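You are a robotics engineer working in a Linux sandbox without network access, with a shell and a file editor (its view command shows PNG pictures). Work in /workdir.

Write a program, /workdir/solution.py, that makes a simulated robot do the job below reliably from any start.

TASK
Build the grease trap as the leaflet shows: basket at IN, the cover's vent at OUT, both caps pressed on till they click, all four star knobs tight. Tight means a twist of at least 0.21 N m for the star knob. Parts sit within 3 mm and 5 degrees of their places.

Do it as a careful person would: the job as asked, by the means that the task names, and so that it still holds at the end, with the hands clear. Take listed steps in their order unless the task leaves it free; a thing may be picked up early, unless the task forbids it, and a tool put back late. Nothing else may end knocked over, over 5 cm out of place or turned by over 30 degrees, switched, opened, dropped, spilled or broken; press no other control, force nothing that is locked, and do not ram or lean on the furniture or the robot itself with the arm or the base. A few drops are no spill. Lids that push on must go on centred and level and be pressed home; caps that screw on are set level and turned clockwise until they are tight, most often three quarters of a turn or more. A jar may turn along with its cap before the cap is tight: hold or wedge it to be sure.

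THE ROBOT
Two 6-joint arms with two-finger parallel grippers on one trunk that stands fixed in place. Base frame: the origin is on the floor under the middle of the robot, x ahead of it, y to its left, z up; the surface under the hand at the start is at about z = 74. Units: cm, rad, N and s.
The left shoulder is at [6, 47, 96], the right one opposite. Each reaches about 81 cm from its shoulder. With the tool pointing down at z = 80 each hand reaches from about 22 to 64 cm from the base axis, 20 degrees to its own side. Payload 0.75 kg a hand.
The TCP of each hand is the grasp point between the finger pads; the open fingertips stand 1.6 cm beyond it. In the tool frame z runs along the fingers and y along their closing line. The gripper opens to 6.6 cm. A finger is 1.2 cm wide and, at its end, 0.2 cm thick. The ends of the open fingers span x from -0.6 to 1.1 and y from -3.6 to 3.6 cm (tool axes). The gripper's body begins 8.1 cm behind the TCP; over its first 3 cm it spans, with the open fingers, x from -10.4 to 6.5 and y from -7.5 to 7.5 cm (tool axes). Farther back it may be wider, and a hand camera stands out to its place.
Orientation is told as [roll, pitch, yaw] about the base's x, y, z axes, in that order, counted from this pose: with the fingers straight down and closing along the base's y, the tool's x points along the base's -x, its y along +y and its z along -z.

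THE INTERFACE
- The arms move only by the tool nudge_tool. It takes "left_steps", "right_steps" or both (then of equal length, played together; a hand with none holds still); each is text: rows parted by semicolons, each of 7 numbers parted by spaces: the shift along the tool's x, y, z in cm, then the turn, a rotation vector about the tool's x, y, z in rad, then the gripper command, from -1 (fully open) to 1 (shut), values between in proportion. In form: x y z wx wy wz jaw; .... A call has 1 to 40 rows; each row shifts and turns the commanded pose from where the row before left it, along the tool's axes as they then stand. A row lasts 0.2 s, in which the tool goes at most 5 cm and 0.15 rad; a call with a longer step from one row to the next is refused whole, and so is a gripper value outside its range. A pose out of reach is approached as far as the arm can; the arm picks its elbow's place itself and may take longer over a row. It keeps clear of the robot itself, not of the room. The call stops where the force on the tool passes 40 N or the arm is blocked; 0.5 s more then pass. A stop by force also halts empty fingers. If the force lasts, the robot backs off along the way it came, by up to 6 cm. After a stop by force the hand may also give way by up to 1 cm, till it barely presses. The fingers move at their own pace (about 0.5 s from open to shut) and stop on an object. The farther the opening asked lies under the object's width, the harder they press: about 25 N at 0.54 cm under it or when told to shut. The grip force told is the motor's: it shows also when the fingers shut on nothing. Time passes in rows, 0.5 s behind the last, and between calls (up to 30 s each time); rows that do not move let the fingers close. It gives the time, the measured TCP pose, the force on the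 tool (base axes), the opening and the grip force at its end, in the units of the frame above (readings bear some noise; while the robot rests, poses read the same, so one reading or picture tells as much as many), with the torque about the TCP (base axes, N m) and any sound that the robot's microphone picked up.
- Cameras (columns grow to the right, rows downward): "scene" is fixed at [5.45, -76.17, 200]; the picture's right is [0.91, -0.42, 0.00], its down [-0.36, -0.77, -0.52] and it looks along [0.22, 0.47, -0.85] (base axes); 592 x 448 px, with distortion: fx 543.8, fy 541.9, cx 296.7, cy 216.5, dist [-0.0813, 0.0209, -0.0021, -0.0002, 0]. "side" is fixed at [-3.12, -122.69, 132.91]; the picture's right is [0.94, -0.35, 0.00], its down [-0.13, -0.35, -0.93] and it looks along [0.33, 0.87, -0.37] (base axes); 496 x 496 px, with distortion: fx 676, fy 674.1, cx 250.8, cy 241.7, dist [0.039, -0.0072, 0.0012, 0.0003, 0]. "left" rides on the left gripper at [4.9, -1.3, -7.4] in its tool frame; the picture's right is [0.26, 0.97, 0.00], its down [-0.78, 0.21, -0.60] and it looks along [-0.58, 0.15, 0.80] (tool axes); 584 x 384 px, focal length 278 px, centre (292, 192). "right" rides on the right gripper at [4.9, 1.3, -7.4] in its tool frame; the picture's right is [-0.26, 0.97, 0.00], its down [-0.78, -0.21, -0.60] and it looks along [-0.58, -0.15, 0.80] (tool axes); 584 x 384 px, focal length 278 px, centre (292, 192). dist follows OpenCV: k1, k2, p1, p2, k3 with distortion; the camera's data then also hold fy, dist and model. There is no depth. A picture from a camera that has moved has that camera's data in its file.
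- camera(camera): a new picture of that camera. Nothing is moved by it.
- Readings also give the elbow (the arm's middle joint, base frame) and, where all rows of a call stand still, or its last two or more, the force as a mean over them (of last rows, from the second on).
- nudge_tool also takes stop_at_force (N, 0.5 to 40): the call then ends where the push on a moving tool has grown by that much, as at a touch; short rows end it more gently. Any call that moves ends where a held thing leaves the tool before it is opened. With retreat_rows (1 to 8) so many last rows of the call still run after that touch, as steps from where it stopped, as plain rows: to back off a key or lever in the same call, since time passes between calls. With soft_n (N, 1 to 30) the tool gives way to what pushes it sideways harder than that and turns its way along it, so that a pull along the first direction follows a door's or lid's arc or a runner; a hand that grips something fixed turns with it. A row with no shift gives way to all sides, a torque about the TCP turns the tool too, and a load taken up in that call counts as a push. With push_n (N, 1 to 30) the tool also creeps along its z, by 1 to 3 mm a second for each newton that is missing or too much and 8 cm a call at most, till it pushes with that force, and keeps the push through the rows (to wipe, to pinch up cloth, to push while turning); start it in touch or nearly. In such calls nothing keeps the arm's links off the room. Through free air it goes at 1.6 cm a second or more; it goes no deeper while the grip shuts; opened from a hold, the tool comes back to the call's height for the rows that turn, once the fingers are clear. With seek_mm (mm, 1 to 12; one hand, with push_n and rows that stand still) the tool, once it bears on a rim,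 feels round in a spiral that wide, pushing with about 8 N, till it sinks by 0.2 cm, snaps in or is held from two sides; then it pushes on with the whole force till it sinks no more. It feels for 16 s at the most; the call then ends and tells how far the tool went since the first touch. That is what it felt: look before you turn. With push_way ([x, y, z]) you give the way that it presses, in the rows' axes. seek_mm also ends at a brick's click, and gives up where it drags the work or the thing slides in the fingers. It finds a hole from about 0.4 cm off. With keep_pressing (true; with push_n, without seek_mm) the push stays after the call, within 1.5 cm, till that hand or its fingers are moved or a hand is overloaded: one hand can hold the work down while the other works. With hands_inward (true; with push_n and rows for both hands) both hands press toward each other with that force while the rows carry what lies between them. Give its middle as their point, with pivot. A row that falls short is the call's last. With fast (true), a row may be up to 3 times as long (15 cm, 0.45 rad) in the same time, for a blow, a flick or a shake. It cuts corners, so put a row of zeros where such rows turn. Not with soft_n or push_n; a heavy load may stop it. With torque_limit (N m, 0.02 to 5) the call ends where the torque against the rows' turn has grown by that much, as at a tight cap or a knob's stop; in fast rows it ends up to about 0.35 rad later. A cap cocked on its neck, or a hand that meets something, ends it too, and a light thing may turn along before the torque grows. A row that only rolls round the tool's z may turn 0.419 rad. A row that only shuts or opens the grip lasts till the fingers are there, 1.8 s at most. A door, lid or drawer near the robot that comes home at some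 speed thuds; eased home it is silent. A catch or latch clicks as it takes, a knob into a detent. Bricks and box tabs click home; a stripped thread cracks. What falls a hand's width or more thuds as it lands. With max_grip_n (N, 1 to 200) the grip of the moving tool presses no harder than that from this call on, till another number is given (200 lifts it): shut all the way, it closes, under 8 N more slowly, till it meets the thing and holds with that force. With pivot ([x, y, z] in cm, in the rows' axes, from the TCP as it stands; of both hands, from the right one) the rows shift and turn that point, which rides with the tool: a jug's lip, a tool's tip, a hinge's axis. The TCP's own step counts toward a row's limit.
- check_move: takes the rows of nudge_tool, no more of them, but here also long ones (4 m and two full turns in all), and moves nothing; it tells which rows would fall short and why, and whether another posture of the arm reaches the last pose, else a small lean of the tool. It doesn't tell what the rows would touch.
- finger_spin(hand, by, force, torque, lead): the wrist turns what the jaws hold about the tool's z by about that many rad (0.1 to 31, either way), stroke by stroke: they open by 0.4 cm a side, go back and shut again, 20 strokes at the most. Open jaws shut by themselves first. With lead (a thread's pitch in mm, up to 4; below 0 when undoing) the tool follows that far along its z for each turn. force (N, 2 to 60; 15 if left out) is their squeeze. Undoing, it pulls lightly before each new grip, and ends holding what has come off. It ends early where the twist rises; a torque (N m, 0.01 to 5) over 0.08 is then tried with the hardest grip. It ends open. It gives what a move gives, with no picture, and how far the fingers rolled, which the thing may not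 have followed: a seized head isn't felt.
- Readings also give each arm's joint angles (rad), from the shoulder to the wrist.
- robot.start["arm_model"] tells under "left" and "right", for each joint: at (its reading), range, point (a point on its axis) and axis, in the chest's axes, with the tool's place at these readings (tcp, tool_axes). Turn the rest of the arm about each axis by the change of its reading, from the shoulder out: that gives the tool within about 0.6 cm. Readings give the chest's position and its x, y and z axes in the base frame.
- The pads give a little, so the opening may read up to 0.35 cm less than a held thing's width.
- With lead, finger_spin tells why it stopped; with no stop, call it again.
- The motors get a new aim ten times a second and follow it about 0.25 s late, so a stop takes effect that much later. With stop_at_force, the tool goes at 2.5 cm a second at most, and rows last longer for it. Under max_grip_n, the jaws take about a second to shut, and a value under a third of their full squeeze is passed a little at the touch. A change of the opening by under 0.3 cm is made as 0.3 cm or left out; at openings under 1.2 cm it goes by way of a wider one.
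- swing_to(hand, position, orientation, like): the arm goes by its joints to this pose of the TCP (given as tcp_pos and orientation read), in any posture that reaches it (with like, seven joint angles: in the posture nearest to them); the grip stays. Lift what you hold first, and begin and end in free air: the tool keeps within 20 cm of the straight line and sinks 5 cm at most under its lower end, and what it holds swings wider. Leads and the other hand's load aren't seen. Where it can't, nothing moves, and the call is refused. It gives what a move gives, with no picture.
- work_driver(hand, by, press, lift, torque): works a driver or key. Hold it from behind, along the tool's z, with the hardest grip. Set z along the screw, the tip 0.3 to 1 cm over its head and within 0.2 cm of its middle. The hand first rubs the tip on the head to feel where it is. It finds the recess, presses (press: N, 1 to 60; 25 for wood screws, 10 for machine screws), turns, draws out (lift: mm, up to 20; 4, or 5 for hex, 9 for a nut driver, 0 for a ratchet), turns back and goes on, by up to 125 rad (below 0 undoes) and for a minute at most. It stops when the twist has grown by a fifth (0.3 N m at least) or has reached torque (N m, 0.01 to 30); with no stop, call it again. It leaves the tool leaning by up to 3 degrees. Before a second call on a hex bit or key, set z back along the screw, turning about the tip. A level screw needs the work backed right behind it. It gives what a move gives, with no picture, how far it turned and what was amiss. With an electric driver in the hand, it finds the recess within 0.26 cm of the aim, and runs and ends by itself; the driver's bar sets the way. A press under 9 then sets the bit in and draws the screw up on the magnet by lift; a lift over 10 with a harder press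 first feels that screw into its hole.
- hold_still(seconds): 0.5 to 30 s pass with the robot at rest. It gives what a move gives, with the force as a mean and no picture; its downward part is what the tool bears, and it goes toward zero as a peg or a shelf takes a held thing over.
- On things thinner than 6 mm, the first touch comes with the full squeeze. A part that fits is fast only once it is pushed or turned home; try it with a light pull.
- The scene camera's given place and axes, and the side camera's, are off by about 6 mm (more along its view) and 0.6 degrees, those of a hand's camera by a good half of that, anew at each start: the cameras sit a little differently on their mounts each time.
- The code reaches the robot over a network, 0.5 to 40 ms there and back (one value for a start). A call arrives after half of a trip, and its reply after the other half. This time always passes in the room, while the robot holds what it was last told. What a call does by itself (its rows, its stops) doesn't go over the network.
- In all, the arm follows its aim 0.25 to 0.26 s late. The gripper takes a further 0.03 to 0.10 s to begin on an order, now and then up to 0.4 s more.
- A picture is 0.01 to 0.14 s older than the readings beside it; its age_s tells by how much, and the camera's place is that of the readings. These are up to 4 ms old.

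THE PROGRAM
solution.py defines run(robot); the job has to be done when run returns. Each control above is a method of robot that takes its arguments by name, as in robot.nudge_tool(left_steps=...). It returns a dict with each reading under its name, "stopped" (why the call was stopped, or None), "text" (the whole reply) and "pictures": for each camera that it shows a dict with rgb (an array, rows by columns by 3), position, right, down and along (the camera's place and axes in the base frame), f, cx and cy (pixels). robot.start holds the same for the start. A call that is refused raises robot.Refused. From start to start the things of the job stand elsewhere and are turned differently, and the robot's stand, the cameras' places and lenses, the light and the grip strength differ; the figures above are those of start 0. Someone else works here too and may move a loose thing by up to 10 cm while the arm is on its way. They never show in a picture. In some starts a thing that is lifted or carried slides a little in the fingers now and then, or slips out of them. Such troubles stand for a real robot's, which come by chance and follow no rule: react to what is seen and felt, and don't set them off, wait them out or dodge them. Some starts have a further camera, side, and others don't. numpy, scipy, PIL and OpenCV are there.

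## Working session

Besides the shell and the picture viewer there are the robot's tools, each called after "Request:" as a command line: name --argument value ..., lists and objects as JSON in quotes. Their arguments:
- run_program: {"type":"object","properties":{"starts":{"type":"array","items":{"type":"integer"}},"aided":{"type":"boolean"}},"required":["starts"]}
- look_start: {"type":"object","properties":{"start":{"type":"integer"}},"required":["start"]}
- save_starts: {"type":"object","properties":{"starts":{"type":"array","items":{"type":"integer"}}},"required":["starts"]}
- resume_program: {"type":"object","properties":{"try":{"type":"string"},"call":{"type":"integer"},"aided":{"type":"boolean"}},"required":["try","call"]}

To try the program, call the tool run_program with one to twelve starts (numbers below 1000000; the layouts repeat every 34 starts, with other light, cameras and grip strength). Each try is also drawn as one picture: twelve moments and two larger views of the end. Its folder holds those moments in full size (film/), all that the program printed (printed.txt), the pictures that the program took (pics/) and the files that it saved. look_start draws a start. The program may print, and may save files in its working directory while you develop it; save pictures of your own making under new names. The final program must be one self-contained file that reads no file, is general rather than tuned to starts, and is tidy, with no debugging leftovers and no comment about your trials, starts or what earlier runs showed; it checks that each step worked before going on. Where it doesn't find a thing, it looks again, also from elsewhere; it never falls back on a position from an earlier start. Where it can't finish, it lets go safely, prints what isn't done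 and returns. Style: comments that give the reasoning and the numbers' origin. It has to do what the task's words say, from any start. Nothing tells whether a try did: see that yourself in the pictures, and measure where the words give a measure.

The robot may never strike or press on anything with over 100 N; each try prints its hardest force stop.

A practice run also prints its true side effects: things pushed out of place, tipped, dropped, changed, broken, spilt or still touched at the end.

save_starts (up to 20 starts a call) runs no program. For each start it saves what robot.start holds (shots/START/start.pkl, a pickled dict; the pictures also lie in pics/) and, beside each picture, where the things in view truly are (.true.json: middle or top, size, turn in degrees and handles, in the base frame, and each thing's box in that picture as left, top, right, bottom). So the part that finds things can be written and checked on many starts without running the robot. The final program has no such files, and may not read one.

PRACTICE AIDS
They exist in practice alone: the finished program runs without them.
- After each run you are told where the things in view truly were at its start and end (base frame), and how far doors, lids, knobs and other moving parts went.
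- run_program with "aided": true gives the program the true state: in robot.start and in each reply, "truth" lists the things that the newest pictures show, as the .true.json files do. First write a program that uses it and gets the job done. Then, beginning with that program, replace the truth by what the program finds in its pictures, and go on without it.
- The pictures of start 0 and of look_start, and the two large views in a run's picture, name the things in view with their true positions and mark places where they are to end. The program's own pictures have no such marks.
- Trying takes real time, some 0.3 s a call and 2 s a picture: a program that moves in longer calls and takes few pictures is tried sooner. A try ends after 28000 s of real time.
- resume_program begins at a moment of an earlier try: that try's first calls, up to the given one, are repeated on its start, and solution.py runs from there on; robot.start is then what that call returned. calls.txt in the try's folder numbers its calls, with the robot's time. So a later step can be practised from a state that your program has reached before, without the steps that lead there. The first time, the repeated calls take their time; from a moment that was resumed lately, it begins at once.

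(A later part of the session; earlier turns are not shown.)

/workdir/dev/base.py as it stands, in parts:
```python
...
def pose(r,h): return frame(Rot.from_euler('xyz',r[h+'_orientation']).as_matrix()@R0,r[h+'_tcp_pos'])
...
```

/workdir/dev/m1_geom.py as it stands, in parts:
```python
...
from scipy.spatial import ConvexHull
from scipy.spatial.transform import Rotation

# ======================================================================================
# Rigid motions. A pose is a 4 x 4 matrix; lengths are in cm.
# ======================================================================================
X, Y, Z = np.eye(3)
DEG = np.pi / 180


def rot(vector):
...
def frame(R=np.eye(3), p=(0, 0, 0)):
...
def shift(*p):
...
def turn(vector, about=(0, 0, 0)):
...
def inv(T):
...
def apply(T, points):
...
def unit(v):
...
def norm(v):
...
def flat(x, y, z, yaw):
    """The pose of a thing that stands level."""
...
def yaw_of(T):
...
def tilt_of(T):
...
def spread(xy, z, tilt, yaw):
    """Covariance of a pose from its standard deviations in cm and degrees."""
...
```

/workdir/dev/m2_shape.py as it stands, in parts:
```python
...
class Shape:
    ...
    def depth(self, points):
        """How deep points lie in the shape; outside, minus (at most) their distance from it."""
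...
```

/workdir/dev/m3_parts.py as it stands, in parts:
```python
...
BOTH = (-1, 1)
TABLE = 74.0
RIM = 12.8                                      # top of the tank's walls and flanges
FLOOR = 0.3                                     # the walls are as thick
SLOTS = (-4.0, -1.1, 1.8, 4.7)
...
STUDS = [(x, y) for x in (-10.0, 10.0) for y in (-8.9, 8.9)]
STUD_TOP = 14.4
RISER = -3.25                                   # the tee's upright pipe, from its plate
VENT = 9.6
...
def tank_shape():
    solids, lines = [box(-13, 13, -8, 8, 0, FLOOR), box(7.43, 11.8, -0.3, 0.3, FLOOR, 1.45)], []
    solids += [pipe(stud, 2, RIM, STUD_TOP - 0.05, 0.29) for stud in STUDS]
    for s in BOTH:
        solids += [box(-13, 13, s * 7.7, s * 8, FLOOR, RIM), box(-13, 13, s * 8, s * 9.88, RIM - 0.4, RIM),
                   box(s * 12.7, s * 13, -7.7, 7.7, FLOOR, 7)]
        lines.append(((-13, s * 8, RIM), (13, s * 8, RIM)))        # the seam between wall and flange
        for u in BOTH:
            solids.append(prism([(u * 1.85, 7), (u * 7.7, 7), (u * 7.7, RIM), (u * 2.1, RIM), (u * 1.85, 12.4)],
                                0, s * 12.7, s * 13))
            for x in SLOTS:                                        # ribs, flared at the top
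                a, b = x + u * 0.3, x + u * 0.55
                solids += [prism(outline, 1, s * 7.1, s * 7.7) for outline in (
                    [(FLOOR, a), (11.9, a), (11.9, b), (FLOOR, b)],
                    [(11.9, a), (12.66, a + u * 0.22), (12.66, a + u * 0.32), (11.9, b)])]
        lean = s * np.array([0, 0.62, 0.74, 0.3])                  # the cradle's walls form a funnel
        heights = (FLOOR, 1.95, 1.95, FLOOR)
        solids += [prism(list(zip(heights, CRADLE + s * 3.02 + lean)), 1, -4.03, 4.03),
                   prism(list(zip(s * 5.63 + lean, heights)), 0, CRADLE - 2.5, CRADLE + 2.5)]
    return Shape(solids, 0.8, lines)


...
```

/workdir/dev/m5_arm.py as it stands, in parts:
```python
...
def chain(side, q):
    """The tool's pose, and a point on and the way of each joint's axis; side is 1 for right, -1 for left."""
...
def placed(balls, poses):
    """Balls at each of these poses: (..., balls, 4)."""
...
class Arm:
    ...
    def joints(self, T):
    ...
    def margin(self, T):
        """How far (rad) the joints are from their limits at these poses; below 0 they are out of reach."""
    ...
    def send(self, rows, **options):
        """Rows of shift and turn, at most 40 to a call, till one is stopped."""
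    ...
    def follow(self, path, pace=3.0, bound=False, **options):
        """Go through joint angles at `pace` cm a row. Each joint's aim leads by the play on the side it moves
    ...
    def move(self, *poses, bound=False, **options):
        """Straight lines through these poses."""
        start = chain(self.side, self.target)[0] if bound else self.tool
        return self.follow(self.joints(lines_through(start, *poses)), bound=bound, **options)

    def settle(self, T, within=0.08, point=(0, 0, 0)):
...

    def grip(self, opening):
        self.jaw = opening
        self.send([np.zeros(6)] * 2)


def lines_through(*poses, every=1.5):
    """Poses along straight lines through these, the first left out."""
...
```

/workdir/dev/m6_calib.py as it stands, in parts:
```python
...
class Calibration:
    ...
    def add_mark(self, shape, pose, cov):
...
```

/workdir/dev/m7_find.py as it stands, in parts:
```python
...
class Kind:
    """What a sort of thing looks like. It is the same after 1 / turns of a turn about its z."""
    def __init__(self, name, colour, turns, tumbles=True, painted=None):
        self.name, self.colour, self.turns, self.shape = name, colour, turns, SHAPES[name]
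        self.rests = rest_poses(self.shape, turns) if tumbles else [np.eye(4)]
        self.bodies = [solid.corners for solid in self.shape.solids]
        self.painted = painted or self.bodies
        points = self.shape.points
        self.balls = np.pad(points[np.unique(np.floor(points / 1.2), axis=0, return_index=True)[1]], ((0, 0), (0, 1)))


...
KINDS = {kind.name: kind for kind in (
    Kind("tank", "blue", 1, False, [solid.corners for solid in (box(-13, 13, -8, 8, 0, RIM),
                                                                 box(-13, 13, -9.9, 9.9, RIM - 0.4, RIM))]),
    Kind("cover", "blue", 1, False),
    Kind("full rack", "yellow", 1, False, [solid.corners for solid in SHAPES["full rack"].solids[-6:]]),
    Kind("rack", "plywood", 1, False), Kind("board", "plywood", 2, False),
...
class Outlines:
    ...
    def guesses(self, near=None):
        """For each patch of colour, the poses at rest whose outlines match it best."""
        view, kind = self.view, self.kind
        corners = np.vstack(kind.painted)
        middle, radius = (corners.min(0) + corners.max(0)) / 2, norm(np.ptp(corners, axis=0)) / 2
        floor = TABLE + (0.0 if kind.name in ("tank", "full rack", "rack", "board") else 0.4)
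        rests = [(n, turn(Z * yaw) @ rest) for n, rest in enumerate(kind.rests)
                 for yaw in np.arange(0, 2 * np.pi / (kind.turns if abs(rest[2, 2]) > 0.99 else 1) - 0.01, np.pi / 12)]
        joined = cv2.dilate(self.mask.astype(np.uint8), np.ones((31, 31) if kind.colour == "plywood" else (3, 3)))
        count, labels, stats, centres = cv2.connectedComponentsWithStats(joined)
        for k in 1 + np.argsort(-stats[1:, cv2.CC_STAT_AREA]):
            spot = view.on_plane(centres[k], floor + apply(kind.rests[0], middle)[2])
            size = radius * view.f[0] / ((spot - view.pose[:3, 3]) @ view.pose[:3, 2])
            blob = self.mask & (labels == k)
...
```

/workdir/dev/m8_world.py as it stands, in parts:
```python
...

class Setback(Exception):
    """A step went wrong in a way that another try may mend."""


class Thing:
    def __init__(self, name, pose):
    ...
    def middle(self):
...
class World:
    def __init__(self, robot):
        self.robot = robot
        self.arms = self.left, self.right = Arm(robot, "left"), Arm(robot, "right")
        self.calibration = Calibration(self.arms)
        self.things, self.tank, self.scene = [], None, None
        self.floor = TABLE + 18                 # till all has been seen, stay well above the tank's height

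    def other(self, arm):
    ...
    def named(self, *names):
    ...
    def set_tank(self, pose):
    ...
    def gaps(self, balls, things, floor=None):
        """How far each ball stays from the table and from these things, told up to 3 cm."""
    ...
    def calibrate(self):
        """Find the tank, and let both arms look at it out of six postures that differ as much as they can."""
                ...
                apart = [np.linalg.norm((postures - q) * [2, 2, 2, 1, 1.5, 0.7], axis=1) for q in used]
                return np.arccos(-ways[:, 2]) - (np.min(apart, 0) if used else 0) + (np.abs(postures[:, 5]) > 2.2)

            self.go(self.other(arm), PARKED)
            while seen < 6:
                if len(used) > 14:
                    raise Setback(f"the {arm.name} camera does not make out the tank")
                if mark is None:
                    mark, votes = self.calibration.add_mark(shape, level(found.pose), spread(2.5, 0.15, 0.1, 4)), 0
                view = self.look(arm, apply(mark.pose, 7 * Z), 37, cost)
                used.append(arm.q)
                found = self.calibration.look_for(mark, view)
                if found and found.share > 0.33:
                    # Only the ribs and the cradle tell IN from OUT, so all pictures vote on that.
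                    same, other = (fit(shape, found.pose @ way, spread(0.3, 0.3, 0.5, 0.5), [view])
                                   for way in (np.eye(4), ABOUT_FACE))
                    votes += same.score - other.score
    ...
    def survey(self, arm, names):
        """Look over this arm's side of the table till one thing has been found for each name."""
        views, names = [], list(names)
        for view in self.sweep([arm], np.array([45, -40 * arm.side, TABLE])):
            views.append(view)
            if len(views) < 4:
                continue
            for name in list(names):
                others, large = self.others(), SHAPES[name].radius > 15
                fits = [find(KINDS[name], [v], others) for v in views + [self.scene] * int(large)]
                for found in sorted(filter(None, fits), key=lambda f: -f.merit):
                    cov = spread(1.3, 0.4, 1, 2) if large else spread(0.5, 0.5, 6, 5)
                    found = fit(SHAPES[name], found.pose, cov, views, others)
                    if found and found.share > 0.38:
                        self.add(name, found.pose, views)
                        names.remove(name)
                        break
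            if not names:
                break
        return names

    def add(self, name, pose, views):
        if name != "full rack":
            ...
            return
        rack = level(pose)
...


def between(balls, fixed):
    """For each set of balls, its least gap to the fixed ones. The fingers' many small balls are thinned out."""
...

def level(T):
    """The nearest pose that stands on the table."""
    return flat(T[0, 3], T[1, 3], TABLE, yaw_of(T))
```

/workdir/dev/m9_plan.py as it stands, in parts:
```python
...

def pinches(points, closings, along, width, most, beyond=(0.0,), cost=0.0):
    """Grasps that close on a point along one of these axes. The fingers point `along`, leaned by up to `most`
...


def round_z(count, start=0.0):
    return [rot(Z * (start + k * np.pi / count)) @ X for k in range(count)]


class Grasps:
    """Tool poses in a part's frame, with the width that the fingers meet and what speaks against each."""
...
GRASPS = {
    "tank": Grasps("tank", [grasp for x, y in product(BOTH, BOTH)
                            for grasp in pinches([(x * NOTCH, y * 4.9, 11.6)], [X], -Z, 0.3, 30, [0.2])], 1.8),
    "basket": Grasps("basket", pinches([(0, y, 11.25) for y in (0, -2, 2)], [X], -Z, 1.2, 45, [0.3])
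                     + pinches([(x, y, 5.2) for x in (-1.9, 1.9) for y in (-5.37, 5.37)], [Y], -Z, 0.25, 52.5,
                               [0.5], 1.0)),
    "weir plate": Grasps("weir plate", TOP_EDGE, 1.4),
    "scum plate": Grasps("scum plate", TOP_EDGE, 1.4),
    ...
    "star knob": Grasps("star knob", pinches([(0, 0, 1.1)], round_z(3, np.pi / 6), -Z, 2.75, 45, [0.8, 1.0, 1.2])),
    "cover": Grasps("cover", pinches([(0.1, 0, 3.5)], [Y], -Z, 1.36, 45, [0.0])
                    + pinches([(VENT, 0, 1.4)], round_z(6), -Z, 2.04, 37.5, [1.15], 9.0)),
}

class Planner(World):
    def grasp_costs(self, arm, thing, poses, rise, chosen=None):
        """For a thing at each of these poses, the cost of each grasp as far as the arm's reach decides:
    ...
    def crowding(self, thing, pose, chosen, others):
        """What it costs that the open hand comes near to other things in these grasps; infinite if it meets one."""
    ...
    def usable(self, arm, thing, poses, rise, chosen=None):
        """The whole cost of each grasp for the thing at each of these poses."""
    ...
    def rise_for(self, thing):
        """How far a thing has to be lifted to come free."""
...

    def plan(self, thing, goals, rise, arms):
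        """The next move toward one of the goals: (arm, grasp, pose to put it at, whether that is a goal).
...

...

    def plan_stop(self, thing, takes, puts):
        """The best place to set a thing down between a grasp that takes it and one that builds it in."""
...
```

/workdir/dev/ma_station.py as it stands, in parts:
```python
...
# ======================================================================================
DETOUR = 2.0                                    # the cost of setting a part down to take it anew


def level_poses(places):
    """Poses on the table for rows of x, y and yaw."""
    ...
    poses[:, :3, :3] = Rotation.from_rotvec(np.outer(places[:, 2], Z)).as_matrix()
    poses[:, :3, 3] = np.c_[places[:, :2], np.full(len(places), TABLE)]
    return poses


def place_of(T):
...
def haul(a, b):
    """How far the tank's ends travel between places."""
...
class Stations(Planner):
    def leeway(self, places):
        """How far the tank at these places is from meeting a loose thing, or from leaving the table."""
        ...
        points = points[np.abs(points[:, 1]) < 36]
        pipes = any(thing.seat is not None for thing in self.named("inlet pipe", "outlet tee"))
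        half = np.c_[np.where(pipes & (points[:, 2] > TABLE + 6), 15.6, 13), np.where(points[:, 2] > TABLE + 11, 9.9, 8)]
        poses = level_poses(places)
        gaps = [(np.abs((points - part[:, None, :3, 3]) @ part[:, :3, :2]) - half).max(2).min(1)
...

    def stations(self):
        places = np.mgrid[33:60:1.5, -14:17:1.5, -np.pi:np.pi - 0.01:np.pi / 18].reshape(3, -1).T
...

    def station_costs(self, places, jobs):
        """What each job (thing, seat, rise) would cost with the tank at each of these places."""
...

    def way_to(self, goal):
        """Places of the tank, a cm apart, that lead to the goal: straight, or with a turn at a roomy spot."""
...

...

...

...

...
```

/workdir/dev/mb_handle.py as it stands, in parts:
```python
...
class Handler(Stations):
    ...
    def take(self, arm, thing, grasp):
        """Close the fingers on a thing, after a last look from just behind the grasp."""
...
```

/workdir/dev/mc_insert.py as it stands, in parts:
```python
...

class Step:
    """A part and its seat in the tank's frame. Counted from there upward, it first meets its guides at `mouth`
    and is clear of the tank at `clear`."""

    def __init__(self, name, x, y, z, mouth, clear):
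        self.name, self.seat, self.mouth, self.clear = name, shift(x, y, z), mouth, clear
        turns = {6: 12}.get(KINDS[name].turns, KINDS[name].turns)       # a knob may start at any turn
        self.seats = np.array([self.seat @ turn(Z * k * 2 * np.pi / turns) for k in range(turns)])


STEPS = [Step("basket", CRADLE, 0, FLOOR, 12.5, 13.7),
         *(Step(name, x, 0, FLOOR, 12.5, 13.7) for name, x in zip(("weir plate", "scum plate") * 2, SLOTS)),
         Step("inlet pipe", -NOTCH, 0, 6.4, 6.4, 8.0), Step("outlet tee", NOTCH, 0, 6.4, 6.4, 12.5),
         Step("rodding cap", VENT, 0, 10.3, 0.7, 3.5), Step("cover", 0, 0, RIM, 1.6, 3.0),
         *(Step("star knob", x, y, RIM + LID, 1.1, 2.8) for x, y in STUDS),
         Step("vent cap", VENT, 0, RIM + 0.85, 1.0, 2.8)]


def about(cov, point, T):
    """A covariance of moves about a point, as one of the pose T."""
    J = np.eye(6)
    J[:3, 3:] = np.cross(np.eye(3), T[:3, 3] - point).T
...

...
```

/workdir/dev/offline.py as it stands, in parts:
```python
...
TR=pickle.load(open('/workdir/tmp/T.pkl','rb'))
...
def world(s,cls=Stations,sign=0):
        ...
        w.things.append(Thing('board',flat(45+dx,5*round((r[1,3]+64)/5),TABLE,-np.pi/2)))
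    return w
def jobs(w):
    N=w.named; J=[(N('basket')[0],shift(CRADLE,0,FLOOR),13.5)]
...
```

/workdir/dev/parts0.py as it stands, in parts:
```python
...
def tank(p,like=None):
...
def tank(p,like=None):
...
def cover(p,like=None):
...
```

```bash
cd /workdir
cat > tmp/t20.py <<'EOF'
import sys; sys.path.insert(0,'/workdir/dev')
from offline import *
for s in range(34):
    w=world(s); c=w.named('cover')[0]; b=w.named('basket')[0]; t=w.named('outlet tee')[0]
    d=lambda th,a:norm((th.middle-a.shoulder)[:2])
    print(s,'cover',c.middle[:2],round(yaw_of(c.pose)/DEG),'d%.1f'%d(c,w.left),'| basket',b.middle[:2],round(yaw_of(b.pose)/DEG),'d%.1f'%d(b,w.right),'| tank',place_of(w.tank.pose)*[1,1,1/DEG],'| tee d%.1f'%d(t,w.right),round(tilt_of(t.pose)/DEG))
for t in TR[16]: print(t['name'],t.get('size'))
EOF
export OMP_NUM_THREADS=1 OPENBLAS_NUM_THREADS=1; python tmp/t20.py
```

```text
0 cover [50.5 30. ] -90 d47.6 | basket [ 53.1 -48.1] -124 d47.1 | tank [  42.5   -2.2 -126. ] | tee d27.2 58
1 cover [67.8 32.8] -19 d63.4 | basket [ 70.7 -50.3] -91 d64.8 | tank [49.9 -3.4 -1. ] | tee d52.6 58
2 cover [59.1 25.2] -176 d57.4 | basket [ 61.3 -56.2] 88 d56.1 | tank [  51.    -6.9 -140. ] | tee d29.8 58
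3 cover [50.5 35. ] -90 d46.1 | basket [ 54.1 -40.9] 166 d48.5 | tank [46.6  5.6 -2. ] | tee d25.2 58
4 cover [66.4 28.2] 92 d63.3 | basket [ 64.2 -44.1] 94 d58.3 | tank [  53.2   -2.8 -105. ] | tee d28.6 58
5 cover [57.2 30.6] 44 d53.8 | basket [ 56.3 -49.6] -69 d50.4 | tank [ 43.5  -3.8 -95. ] | tee d28.5 90
6 cover [62.9 28.8] 89 d59.7 | basket [ 59.7 -59.2] 108 d55.1 | tank [ 54.8  -6.7 106. ] | tee d39.7 58
7 cover [60.5 25. ] -90 d58.8 | basket [ 58.1 -49.9] -154 d52.2 | tank [ 52.9  -7.  119. ] | tee d41.7 58
8 cover [68.2 25.3] -24 d65.9 | basket [ 69.3 -55.6] -105 d63.9 | tank [ 55.3  -7.4 -72. ] | tee d34.0 58
9 cover [50.1 29. ] -92 d47.6 | basket [ 59.3 -44.6] -51 d53.4 | tank [ 40.9  -3.3 170. ] | tee d22.3 58
10 cover [50.5 40. ] -90 d45.0 | basket [ 60.6 -37.9] 37 d55.4 | tank [48.5  7.3 86. ] | tee d28.4 58
11 cover [69.6 23.9] -108 d67.7 | basket [ 60.8 -45.1] 79 d54.8 | tank [59.1 -7.9  1. ] | tee d39.8 90
12 cover [60.5 25. ] -90 d58.8 | basket [ 62.5 -56.8] -60 d57.3 | tank [ 55.1  -7.7 -92. ] | tee d42.2 0
13 cover [49.9 24.6] -92 d49.3 | basket [ 59.8 -48.5] 162 d53.8 | tank [48.4 -7.4 -5. ] | tee d44.0 54
14 cover [60.3 28.8] 166 d57.3 | basket [ 64.7 -45.3] -107 d58.7 | tank [  45.8   -1.7 -102. ] | tee d41.4 58
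15 cover [55.4 28.9] -92 d52.6 | basket [ 67.5 -42.2] -102 d61.7 | tank [ 49.1  -3.8 165. ] | tee d44.5 90
16 cover [50.5 40. ] -90 d45.0 | basket [ 59.9 -35.8] -142 d55.1 | tank [ 44.8   5.1 -86. ] | tee d25.6 58
17 cover [56.  25.2] 3 d54.5 | basket [ 59.6 -56.9] 89 d54.5 | tank [ 49.5  -6.6 -48. ] | tee d33.5 58
18 cover [57.7 35.3] 168 d53.0 | basket [ 62.  -38.9] -134 d56.6 | tank [ 43.2   2.7 113. ] | tee d33.7 54
19 cover [69.8 32.7] 171 d65.4 | basket [ 70.8 -43.4] -169 d64.9 | tank [49.7 -3.6 -1. ] | tee d43.1 58
20 cover [53.2 31.3] -87 d49.7 | basket [ 61.2 -52. ] -85 d55.4 | tank [52.5 -4.2 25. ] | tee d34.9 58
21 cover [60.  30.1] -64 d56.6 | basket [ 68.  -45.7] 140 d62.0 | tank [ 52.8  -0.4 176. ] | tee d46.6 54
22 cover [54.3 24.4] 60 d53.3 | basket [ 55.3 -56.9] -122 d50.3 | tank [48.2 -8.2 25. ] | tee d24.0 58
23 cover [55.5 25. ] -90 d54.2 | basket [ 57.2 -51.7] -74 d51.4 | tank [49.2 -8.7 21. ] | tee d48.3 90
24 cover [50.5 25. ] -90 d49.6 | basket [ 48.6 -54.1] -80 d43.2 | tank [ 41.6  -8.  169. ] | tee d34.1 90
25 cover [50.5 40. ] -90 d45.0 | basket [ 51.1 -38.7] -131 d45.9 | tank [47.8  9.1 87. ] | tee d37.1 54
26 cover [52.2 39.1] -88 d46.9 | basket [ 58.7 -41. ] -153 d53.0 | tank [49.2 -0.5 13. ] | tee d31.4 0
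27 cover [65. 36.] 1 d60.0 | basket [ 60.3 -39.5] 71 d54.8 | tank [ 57.8   2.7 111. ] | tee d35.9 58
28 cover [50.5 25. ] -90 d49.6 | basket [ 56.8 -47.1] -139 d50.8 | tank [46.  -9.1 82. ] | tee d34.6 58
29 cover [55.5 30. ] -90 d52.3 | basket [ 57.4 -48.1] -120 d51.4 | tank [ 43.8  -2.3 100. ] | tee d28.6 90
30 cover [59.7 29.4] -90 d56.5 | basket [ 60.2 -42.4] 114 d54.4 | tank [ 53.   -2.4 -27. ] | tee d37.7 54
31 cover [69.  27.9] 107 d65.8 | basket [ 72.5 -42.8] 149 d66.6 | tank [ 54.2  -5.2 -86. ] | tee d39.9 90
32 cover [50.5 25. ] -90 d49.6 | basket [ 49.  -47.7] -98 d43.0 | tank [ 42.   -7.7 -27. ] | tee d30.3 54
33 cover [50.5 35. ] -90 d46.1 | basket [ 49.7 -41.7] 127 d44.0 | tank [43.   1.2 32. ] | tee d28.0 58
grease trap tank [26.0, 19.8, 14.4]
strainer basket [5.8, 11.0, 11.8]
weir plate [0.4, 15.1, 12.2]
scum plate [0.4, 15.1, 12.2]
weir plate [0.4, 15.1, 12.2]
scum plate [0.4, 15.1, 12.2]
inlet pipe [5.2, 5.2, 6.4]
outlet tee [7.5, 5.2, 11.2]
grease trap cover [26.0, 19.8, 4.1]
rodding cap [3.7, 3.7, 2.3]
star knob [3.0, 2.8, 1.6]
star knob [3.0, 2.8, 1.6]
star knob [3.0, 2.8, 1.6]
star knob [3.0, 2.8, 1.6]
vent cap [2.9, 2.9, 1.6]
lid board [28.0, 32.0, 0.8]
```

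```bash
cd /workdir && python - <<'EOF'
import re
def sub(f,a,b,n=1):
    s=open('dev/'+f).read(); assert s.count(a)>=1,(f,a); open('dev/'+f,'w').write(s.replace(a,b) if n==0 else s.replace(a,b,n))
# Setback lives at the top
sub('m8_world.py','''class Setback(Exception):
    """A step went wrong in a way that another try may mend."""


''','')
sub('m1_geom.py','''from scipy.spatial.transform import Rotation

''','''from scipy.spatial.transform import Rotation


class Setback(Exception):
    """A step went wrong in a way that another try may mend."""


''')
sub('m3_parts.py','''TABLE = 74.0
''','''TABLE = 74.0
STAND = TABLE + 0.2                             # the height of the tank's frame
''')
sub('m3_parts.py','STUD_TOP = 14.4','STUD_TOP = 14.2')
sub('m3_parts.py','STUD_TOP - 0.05','STUD_TOP',0)
sub('m8_world.py','''def level(T):
    """The nearest pose that stands on the table."""
    return flat(T[0, 3], T[1, 3], TABLE, yaw_of(T))''','''def level(T, z=TABLE):
    """The nearest pose that stands on the table."""
    return flat(T[0, 3], T[1, 3], z, yaw_of(T))''')
sub('m8_world.py','mark, votes = self.calibration.add_mark(shape, level(found.pose), spread(2.5, 0.15, 0.1, 4)), 0',
 'mark = self.calibration.add_mark(shape, level(found.pose, STAND), spread(2.5, 0.15, 0.1, 4))\n                    votes = 0')
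sub('m7_find.py','''        points = self.shape.points
        self.balls = np.pad(points[np.unique(np.floor(points / 1.2), axis=0, return_index=True)[1]], ((0, 0), (0, 1)))
''','''        # For keeping clear of other things: points 1.2 cm apart on its edges, and 2.5 cm apart in between.
        grids = np.vstack([list(product(*(np.linspace(a, b, int((b - a) / 2.5) + 2) for a, b in zip(c.min(0), c.max(0)))))
                           for c in self.bodies])
        points = np.vstack([self.shape.points, grids[self.shape.depth(grids) > -0.01]])
        self.balls = np.pad(points[np.unique(np.floor(points / 1.2), axis=0, return_index=True)[1]], ((0, 0), (0, 1)))
''')
sub('m7_find.py','''    Kind("cover", "blue", 1, False),
''','''    Kind("closed tank", "blue", 1, False), Kind("cover", "blue", 1, False),
''')
sub('m7_find.py','floor = TABLE + (0.0 if kind.name in ("tank", "full rack", "rack", "board") else 0.4)','floor = TABLE + (0.0 if kind.name.endswith(("tank", "rack", "board")) else 0.4)')
# arm
sub('m5_arm.py','''        start = chain(self.side, self.target)[0] if bound else self.tool
        return self.follow(self.joints(lines_through(start, *poses)), bound=bound, **options)
''','''        poses = lines_through(chain(self.side, self.target)[0] if bound else self.tool, *poses)
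        if self.margin(poses[-1]) < -0.15:
            raise Setback(f"the {self.name} arm does not reach that far")
        return self.follow(self.joints(poses), bound=bound, **options)
''')
sub('m5_arm.py','''    def grip(self, opening):''','''    def push(self, force, **options):
        """Press straight down with this force. True if a click was heard."""
        lower = chain(self.side, self.joints(shift(-0.5 * Z) @ self.tool) - self.offsets)[0]
        self.send([np.zeros(6)] * 10, push_n=force, push_way=unit((inv(self.read) @ lower)[:3, 3]).tolist(), **options)
        self.target, self.lag = self.q, np.zeros(6)
        return "click" in self.reply["text"]

    def grip(self, opening):''')
# grasps
sub('m9_plan.py','''def round_z(count''','''def bar_pinches(points, across, width, height, beyond):
    """Grasps on a level bar. For more reach the hand may roll round the bar and pinch it corner to corner."""
    rolls = [(roll, rot(np.cross(across, Z) * roll)) for roll in np.array([0, -10, 10, -20, 20, -30, 30]) * DEG]
    return [grasp for roll, R in rolls
            for grasp in pinches(points, [R @ across], R @ -Z, width * np.cos(roll) + height * abs(np.sin(roll)),
                                 45, [beyond], 2.5 * abs(roll))]


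def round_z(count''')
sub('m9_plan.py','''    "basket": Grasps("basket", pinches([(0, y, 11.25) for y in (0, -2, 2)], [X], -Z, 1.2, 45, [0.3])
                     + pinches([(x, y, 5.2) for x in (-1.9, 1.9) for y in (-5.37, 5.37)], [Y], -Z, 0.25, 52.5,
                               [0.5], 1.0)),
''','''    "closed tank": Grasps("closed tank", pinches([(0, 0, RIM + 3.5)], [Y], -Z, 1.36, 45)),
    "basket": Grasps("basket", bar_pinches([(0, y, 11.25) for y in (0, -2, 2)], X, 1.2, 1.1, 0.3)),
''')
sub('m9_plan.py','''    "cover": Grasps("cover", pinches([(0.1, 0, 3.5)], [Y], -Z, 1.36, 45, [0.0])
                    + pinches([(VENT, 0, 1.4)], round_z(6), -Z, 2.04, 37.5, [1.15], 9.0)),
''','''    "cover": Grasps("cover", bar_pinches([(0.1, 0, 3.5)], Y, 1.36, 1.05, 0.0)),
''')
EOF
python - <<'EOF'
s=open('/workdir/dev/m9_plan.py').read()
i=s.index('    def plan(self, thing, goals'); j=s.index('    def plan_stop(')
new='''    def plan(self, thing, step):
        """The next move of a part: (arm, grasp, pose to put it at, whether that is its seat in the tank).
        Where no grasp serves at both ends, the part is first set down so that it can be taken anew."""
        own, goals, best = GRASPS[thing.name].costs, self.tank.pose @ step.seats, (np.inf,)
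        takes = {arm: self.usable(arm, thing, thing.pose[None], self.rise_for(thing))[0] + own for arm in self.arms}
        puts = {arm: 1.5 * np.max([self.usable(arm, thing, goals @ way, step.clear) for way in step.turns], 0)
                for arm in self.arms}
        for arm in self.arms:
            costs = takes[arm] + puts[arm]
            goal, grasp = np.unravel_index(np.argmin(costs), costs.shape)
            best = min(best, (costs[goal, grasp], arm, grasp, goals[goal], True), key=lambda plan: plan[0])
        if best[0] > 2.6 and "plate" not in thing.name:             # a plate does not stand by itself
            best = min(best, self.plan_stop(thing, takes, {arm: puts[arm].min(0) + own for arm in self.arms}),
                       key=lambda plan: plan[0])
        if best[0] > 9:
            raise Setback(f"no grasp reaches the {thing.name} and its place")
        return best[1:]

    def resting_places(self, thing):
        """Poses in which a thing would lie steadily: on the table, on one board or on the cover."""
        kind, others = thing.kind, self.others(thing)
        rests = [rest for rest in kind.rests if abs(tilt_of(rest) - 58 * DEG) < 0.04 or abs(rest[2, 1]) > 0.9
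                 ] if thing.name == "outlet tee" else [np.eye(4)]
        turned = np.array([turn(Z * yaw) @ rest for rest in rests
                           for yaw in np.arange(0, 2 * np.pi / kind.turns - 0.01, np.pi / 6)])
        pitch = 3.0 if kind.shape.radius > 3 else 2.0
        poses = []
        for support in [None, *self.named("rack", "board", "closed tank")]:
            if support:
                top = support.shape.solids[0].corners.max(0)
                cells = np.mgrid[-top[0]:top[0]:pitch, -top[1]:top[1]:pitch, top[2]:top[2] + 1]
                spots = apply(support.pose, cells.reshape(3, -1).T)
            else:
                spots = np.mgrid[25:62:pitch, -60:60:pitch, TABLE:TABLE + 1].reshape(3, -1).T
            for spot in spots:
                at = shift(spot) @ turned
                points = placed(kind.balls, at)[..., :3] - spot
                feet = spot + np.where(points[..., 2:] < 0.4, points, 0) * (0.2 if thing.name == "cover" else 1)
                if support:
                    inside = (top[:2] - np.abs(apply(inv(support.pose), feet)[..., :2])).min(-1)
                else:
                    inside = np.min([self.on_table(feet), *(-board.shape.depth(
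                        apply(inv(board.pose), feet + 0.4 * Z).reshape(-1, 3)).reshape(len(at), -1)
                        for board in self.named("rack", "board"))], 0)
                poses += list(at[inside.min(1) > 1.0])
        poses = np.array(poses)
        balls = placed(kind.balls, poses)       # its underside is raised, so that the support does not count
        balls[..., 2] = np.maximum(balls[..., 2], balls[..., 2].min(1, keepdims=True) + 1.5)
        return poses[self.gaps(balls, others).min(1) > 1.3]

    def on_table(self, points):
        """How far points lie inside the part of the table that is known for sure: where things have lain."""
        return -(points[..., :2] @ self.table[:, :2].T + self.table[:, 2]).max(-1)

'''
open('/workdir/dev/m9_plan.py','w').write(s[:i]+new+s[j:])
EOF
```

```text
(no output)
```

```bash
cd /workdir && python - <<'EOF'
s=open('dev/ma_station.py').read()
s=s.replace('np.full(len(places), TABLE)]','np.full(len(places), STAND)]')
s=s.replace('''DETOUR = 2.0                                    # the cost of setting a part down to take it anew
''','''UPRIGHT_REACH = 56.5                            # from the shoulder, for a hand that turns a knob without leaning
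''')
s=s.replace('''        pipes = any(thing.seat is not None for thing in self.named("inlet pipe", "outlet tee"))
        half = np.c_[np.where(pipes & (points[:, 2] > TABLE + 6), 15.6, 13), np.where(points[:, 2] > TABLE + 11, 9.9, 8)]
''','''        half = np.c_[np.where(points[:, 2] > TABLE + 6, 15.6, 13), np.where(points[:, 2] > TABLE + 11, 9.9, 8)]
''')
i=s.index('    def stations(self):'); j=s.index('    def way_to(')
new='''    def rate_stations(self):
        """List the places where the tank can stand, and what each step would cost with the tank there."""
        places = np.mgrid[33:60:1.5, -14:17:1.5, -np.pi:np.pi - 0.01:np.pi / 18].reshape(3, -1).T
        self.stations = places[self.leeway(places) > 0]
        poses, columns = level_poses(self.stations), []
        for step in STEPS:
            thing = self.choose(step)
            grasps, turns, seats = GRASPS[thing.name], thing.kind.turns, poses @ step.seat
            alike = np.array([thing.pose @ turn(Z * k * 2 * np.pi / turns) for k in range(turns)])
            own = grasps.costs + self.crowding(thing, self.tank.pose @ step.seat, np.arange(len(grasps.costs)),
                                               [(self.tank.shape, self.tank.pose)])
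            fitting = np.flatnonzero(own < own.min() + (0.01 if turns > 2 else 2))
            detour, best = 4.0 if step.name == "cover" else 2.0, np.inf     # setting it down to take it anew
            for arm in self.arms:
                takes = own[fitting] + np.minimum(self.usable(arm, thing, alike, self.rise_for(thing), fitting).min(0),
                                                  detour)
                good = np.argsort(takes)[:80]
                puts = np.vstack([self.grasp_costs(arm, thing, part, step.clear, fitting[good])
                                  for part in np.array_split(seats, 8)])
                best = np.minimum(best, (1.5 * puts + takes[good]).min(1))
            if step.name == "star knob":
                over = np.maximum(np.min([np.linalg.norm(seats[:, :2, 3] - arm.shoulder[:2], axis=1)
                                          for arm in self.arms], 0) - UPRIGHT_REACH, 0)
                best += 0.25 * over + 0.04 * over ** 2
            columns.append(np.minimum(best, 12))
        self.station_costs = np.array(columns).T

    def next_station(self, step):
        """Where the tank should go for this step and those after it, with one more move to come at most; or None."""
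        def effort(a, b):
            return 1.0 + 0.03 * haul(a, b)

        places, costs = self.stations, self.station_costs[:, STEPS.index(step):]
        here = place_of(self.tank.pose)
        totals = costs.sum(1)
        for k in range(1, costs.shape[1]):
            tails = costs[:, k:].sum(1)
            later = np.argsort(tails)[:30]
            totals = np.minimum(totals, costs[:, :k].sum(1) + (effort(places[:, None], places[later]) + tails[later]).min(1))
        nearest, best = np.argmin(haul(here, places)), np.argmin(totals + effort(here, places))
        if haul(here, places[nearest]) > 3 or totals[best] + effort(here, places[best]) < totals[nearest]:
            return places[best]

'''
s=s[:i]+new+s[j:]
s=s.replace('''        for arm in self.arms:
            first = self.usable(arm, thing, poses[:1], 0)[0]''','''        for arm in self.arms:
            first = self.usable(arm, thing, poses[:1], 0)[0]''')
open('dev/ma_station.py','w').write(s)

# steps move in front of the planner
s=open('dev/mc_insert.py').read()
i=s.index('class Step:'); j=s.index('def about(')
open('dev/mc_insert.py','w').write(s[:i]+s[j:])
steps='''class Step:
    """A part and its seat in the tank's frame. Counted from there upward, it first meets its guides at `mouth`
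    and is clear of the tank at `clear`. A knob is turned clockwise by `twist` to start its thread."""

    def __init__(self, name, x, y, z, mouth, clear, twist=0.0):
        self.name, self.seat, self.mouth, self.clear = name, shift(x, y, z), mouth, clear
        self.turns = [np.eye(4), turn(-twist * Z)] if twist else [np.eye(4)]
        count = 12 if twist else KINDS[name].turns
        self.seats = np.array([self.seat @ turn(Z * k * 2 * np.pi / count) for k in range(count)])


# In the leaflet's order.
STEPS = [Step("basket", CRADLE, 0, FLOOR, 12.5, 14.0),
         *(Step(name, x, 0, FLOOR, 12.5, 14.5) for name, x in zip(("weir plate", "scum plate") * 2, SLOTS)),
         Step("inlet pipe", -NOTCH, 0, 6.4, 6.4, 8.2), Step("outlet tee", NOTCH, 0, 6.4, 6.4, 12.8),
         Step("rodding cap", VENT, 0, 10.3, 0.7, 3.8), Step("cover", 0, 0, RIM, 1.4, 3.5),
         *(Step("star knob", x, y, RIM + LID, 0.9, 2.8, twist=0.6) for x, y in STUDS),
         Step("vent cap", VENT, 0, RIM + 0.85, 1.0, 2.8)]


'''
s=open('dev/m9_plan.py').read()
s=s.replace('def pinches(',steps+'def pinches(',1)
s=s.replace('''    def plan(self, thing, step):''','''    def choose(self, step):
        """The loose part for a step that is easiest to take."""
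        def cost(thing):
            return min((self.usable(arm, thing, thing.pose[None], 3.0)[0] + GRASPS[thing.name].costs).min()
                       for arm in self.arms)

        loose = [thing for thing in self.named(step.name) if thing.seat is None]
        return min(loose, key=cost) if len(loose) > 1 else loose[0]

    def plan(self, thing, step):''')
open('dev/m9_plan.py','w').write(s)
s=open('dev/m8_world.py').read()
s=s.replace('''        self.things, self.tank, self.scene = [], None, None
''','''        self.things, self.tank, self.scene = [], None, None
        self.table = self.stations = self.station_costs = None
''')
s=s.replace('''    def add(self, name, pose, views):''','''    def look_round(self):
        """Find the whole kit. Each half comes on a board of its own; what is not there is sought on the other side."""
        self.calibrate()
        missing = self.survey(self.right, ["full rack", "basket", "outlet tee"])
        missing = self.survey(self.left, ["cover", "board", "rodding cap", "vent cap", *["star knob"] * 4, *missing])
        for arm in (self.right, self.left):
            missing = missing and self.survey(arm, missing)
        if set(missing) - {"board"}:
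            raise Setback(f"not found: {', '.join(missing)}")
        self.floor = TABLE
        self.table = ConvexHull(np.vstack([apply(T, shape.corners) for shape, T in self.others()])[:, :2]).equations

    def add(self, name, pose):''').replace('self.add(name, found.pose, views)','self.add(name, found.pose)')
open('dev/m8_world.py','w').write(s)
s=open('dev/offline.py').read()
s=s[:s.index('def jobs')].replace('''    return w
''','''    w.table=ConvexHull(np.vstack([apply(T, shape.corners) for shape, T in w.others()])[:, :2]).equations
    w.tank.pose=level(w.tank.pose,STAND)
    return w
''')
open('dev/offline.py','w').write(s)
EOF
cat > tmp/t21.py <<'EOF'
import sys; sys.path.insert(0,'/workdir/dev')
from offline import *
f=lambda p:'(%.0f,%.0f,%.0f)'%(p[0],p[1],p[2]/DEG)
for s in map(int,sys.argv[1:]):
    w=world(s); t0=time.time(); w.rate_stations(); out=[f'{s} n{len(w.stations)} {time.time()-t0:.0f}s',f(place_of(w.tank.pose))]; t0=time.time()
    for step in STEPS:
        p=w.next_station(step)
        if p is not None: out.append('->'+f(p)); w.set_tank(level_poses(p[None])[0])
        t=w.choose(step); txt=step.name[:3]+':'
        for n in range(3):
            try: arm,g,pose,fin=w.plan(t,step)
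            except Setback as e: txt+='FAIL'; pose=w.tank.pose@step.seat; t.pose=pose; break
            G=GRASPS[t.name].poses[g]; L=lambda T:round(np.arccos(-(T@G)[2,2])/DEG)
            txt+=f'{arm.name[0]}{L(t.pose)}/{L(pose)}'+('' if fin else '@(%.0f,%.0f,%.0f)'%tuple(pose[:3,3])); t.pose=pose
            if fin: break
        t.seat=inv(w.tank.pose)@t.pose; out.append(txt)
        if step.name=='cover':
            w.things=[x for x in w.things if x.seat is None and x is not w.tank or x.name in('inlet pipe','outlet tee')]; w.tank=Thing('closed tank',w.tank.pose); w.things.append(w.tank)
        if step.name=='star knob': out[-1]+='d%.0f'%min(norm((t.pose[:3,3]-a.shoulder)[:2]) for a in w.arms)
    print(' '.join(out),f'{time.time()-t0:.0f}s',flush=True)
EOF
export OMP_NUM_THREADS=1 OPENBLAS_NUM_THREADS=1; (timeout 560 python tmp/t21.py 0 1 4 5 8 10 11 12 > tmp/o1.txt 2>&1 &  timeout 560 python tmp/t21.py 16 19 21 22 27 28 29 31 > tmp/o2.txt 2>&1; wait); cat tmp/o1.txt tmp/o2.txt
```

```text
0 n1564 9s (42,-2,-126) ->(38,-4,120) bas:r0/0 wei:r8/8 scu:r8/8 wei:r8/8 scu:r15/15 inl:r0/0 out:r46/38 rod:l0/0 ->(33,1,90) cov:l0/0 sta:l37/37d52 sta:l15/15d42 sta:l15/15d51 sta:l12/45d40 ven:l30/30 13s
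1 n1358 8s (50,-3,-1) ->(50,-4,-40) bas:r23/23 wei:r23/23 scu:r15/15 wei:r15/15 scu:r15/15 ->(48,6,0) inl:r23/23 out:FAIL rod:l30/30 cov:l23/23 sta:l15/15d54 sta:l0/0d46 ->(50,-0,140) sta:l0/0d54 sta:l8/8d55 ven:l37/37 13s
4 n2036 10s (53,-3,-105) ->(44,-5,140) bas:r15/15 wei:r15/15 scu:r15/15 wei:r15/15 scu:r15/15 inl:r15/15 out:r48/23 ->(38,1,90) rod:l0/0 cov:l18/18 sta:l37/37d55 sta:l23/23d44 sta:l8/8d54 sta:l0/0d43 ven:l30/30 11s
5 n1752 9s (44,-4,-95) ->(36,-5,100) bas:r0/0 wei:r0/0 scu:r0/0 wei:r8/8 scu:r15/15 inl:r0/0 out:r48/45 rod:l0/0 ->(34,-2,90) cov:l8/8 sta:l8/8@(26,3,88)r0/0d51 sta:l23/23d40 sta:l0/0d54 sta:l0/0d44 ven:l30/30 15s
/workdir/tmp/t21.py:13: RuntimeWarning: invalid value encountered in arccos
  G=GRASPS[t.name].poses[g]; L=lambda T:round(np.arccos(-(T@G)[2,2])/DEG)
Traceback (most recent call last):
  File "/workdir/tmp/t21.py", line 14, in <module>
    txt+=f'{arm.name[0]}{L(t.pose)}/{L(pose)}'+('' if fin else '@(%.0f,%.0f,%.0f)'%tuple(pose[:3,3])); t.pose=pose
                                     ~^^^^^^
  File "/workdir/tmp/t21.py", line 13, in <lambda>
    G=GRASPS[t.name].poses[g]; L=lambda T:round(np.arccos(-(T@G)[2,2])/DEG)
                                          ~~~~~^^^^^^^^^^^^^^^^^^^^^^^^^^^^
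ValueError: cannot convert float NaN to integer
16 n1894 9s (45,5,-86) ->(38,-0,0) bas:r8/8 wei:r8/8 scu:r15/15 wei:r15/15 scu:r15/15 inl:r0/0 out:r12/12@(35,-23,76)r35/30 ->(38,16,0) rod:l0/0 cov:l0/0 sta:l8/8d45 sta:l0/0d31 sta:l15/15d58 sta:l0/0d47 ven:l30/30 18s
19 n1452 8s (50,-4,-1) ->(42,-5,90) bas:r21/21 wei:r15/15 scu:r15/15 wei:r15/15 scu:r15/15 inl:r0/0 out:r35/30 rod:l8/8 cov:l30/30 ->(50,2,-20) sta:l15/15d54 sta:l0/0d50 ->(48,-2,120) sta:l8/8d57 sta:l0/0d54 ven:l30/30 10s
21 n1758 9s (53,-0,176) ->(39,-5,100) bas:r23/23 wei:r0/0 scu:r8/8 wei:r8/8 scu:r15/15 inl:r0/0 out:r26/30 ->(42,6,0) rod:l23/23 cov:l15/15 sta:l8/8d51 sta:l0/0d42 ->(38,1,90) sta:l0/0d54 sta:l0/0d43 ven:l37/37 11s
22 n1758 9s (48,-8,25) ->(33,-6,90) bas:r0/0 wei:r0/0 scu:r0/0 wei:r0/0 scu:r8/8 inl:r0/0 out:r40/23 rod:l0/0 cov:l23/23 sta:l8/8@(29,1,88)r0/0d47 sta:l30/30d35 sta:l8/8d56 sta:l0/0d47 ven:l30/30 16s
27 n1292 8s (58,3,111) ->(50,1,-40) bas:r30/30 wei:r30/30 scu:FAIL ->(44,1,-90) wei:r23/23 scu:r15/15 inl:FAIL out:r51/15 ->(44,6,-90) rod:l23/23 cov:l15/15 sta:l0/0d43 sta:l8/8d56 ->(48,10,-180) sta:l0/0d43 sta:l8/8d56 ven:l23/23 11s
28 n1662 9s (46,-9,82) ->(39,-5,-40) bas:r8/8 wei:r8/8 scu:r8/8 wei:r8/8 scu:r8/8 inl:r8/8 out:r46/15 rod:l47/45 cov:l23/23 sta:l8/8d46 sta:l0/0d50 ->(36,-4,90) sta:l8/8d56 sta:l0/0d46 ven:l30/30 13s
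29 n1674 9s (44,-2,100) ->(39,-5,100) bas:r0/0 wei:r8/8 scu:r8/8 wei:r8/8 scu:r15/15 inl:r0/0 out:r48/45 rod:l0/0 ->(38,1,90) cov:l8/8 sta:l37/37d55 sta:l23/23d44 sta:l8/8d54 sta:l18/23d43 ven:l23/23 12s
31 n1158 7s (54,-5,-86) ->(44,-5,90) bas:r25/25 wei:r15/15 scu:r8/8 wei:r15/15 scu:r23/23 inl:r0/0 out:r41/47@(44,-36,76)r35/30 rod:l8/8 cov:l31/31 ->(50,2,-20) sta:l15/15d54 sta:l0/0d50 ->(50,-2,130) sta:l8/8d57 sta:l25/15d56 ven:l8/8 15s
```

```bash
cd /workdir && cat > tmp/t22.py <<'EOF'
import sys; sys.path.insert(0,'/workdir/dev')
from offline import *
w=world(0); G=GRASPS['vent cap']; t=w.named('vent cap')[0]
print(t.pose, len(G.poses))
lean=np.round(np.arccos(np.clip(-G.poses[:,2,2],-1,1))/DEG)
w.things=[x for x in w.things if x.name in('board','rack','vent cap')]; w.tank=Thing('closed tank',flat(33,1,STAND,np.pi/2)); w.things.append(w.tank)
tk=w.usable(w.left,t,t.pose[None],3)[0]; pu=w.usable(w.left,t,w.tank.pose@STEPS[-1].seats,2.8).min(0)
for l in np.unique(lean):
    m=lean==l; print(l,m.sum(),G.costs[m].min(),tk[m].min(),pu[m].min())
for n,G in GRASPS.items(): print(n,len(G.poses),len(KINDS[n].balls))
EOF
export OMP_NUM_THREADS=1 OPENBLAS_NUM_THREADS=1; python tmp/t22.py
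```

```text
[[-0.98 -0.17  0.   32.1 ]
 [ 0.17 -0.98  0.   17.9 ]
 [ 0.    0.    1.   74.8 ]
 [ 0.    0.    0.    1.  ]] 468
0.0 36 0.0 inf 0.024702301357812845
8.0 72 0.0 inf 0.03982917749385216
15.0 72 0.0 inf 0.08759905889080659
23.0 72 0.0 0.24565618916507026 0.17903618041431685
30.0 72 0.0 0.328947682474598 0.30909644634657774
37.0 36 0.0 0.46962124844918374 0.4458762540749586
38.0 36 0.0 0.46962714177823395 0.44587625407495896
45.0 72 0.0 0.6396118108440834 0.6142014685923534
tank 56 799
closed tank 26 1006
basket 532 152
weir plate 122 164
scum plate 122 136
inlet pipe 214 90
outlet tee 1251 129
rodding cap 312 29
vent cap 468 24
star knob 234 24
cover 182 234
```

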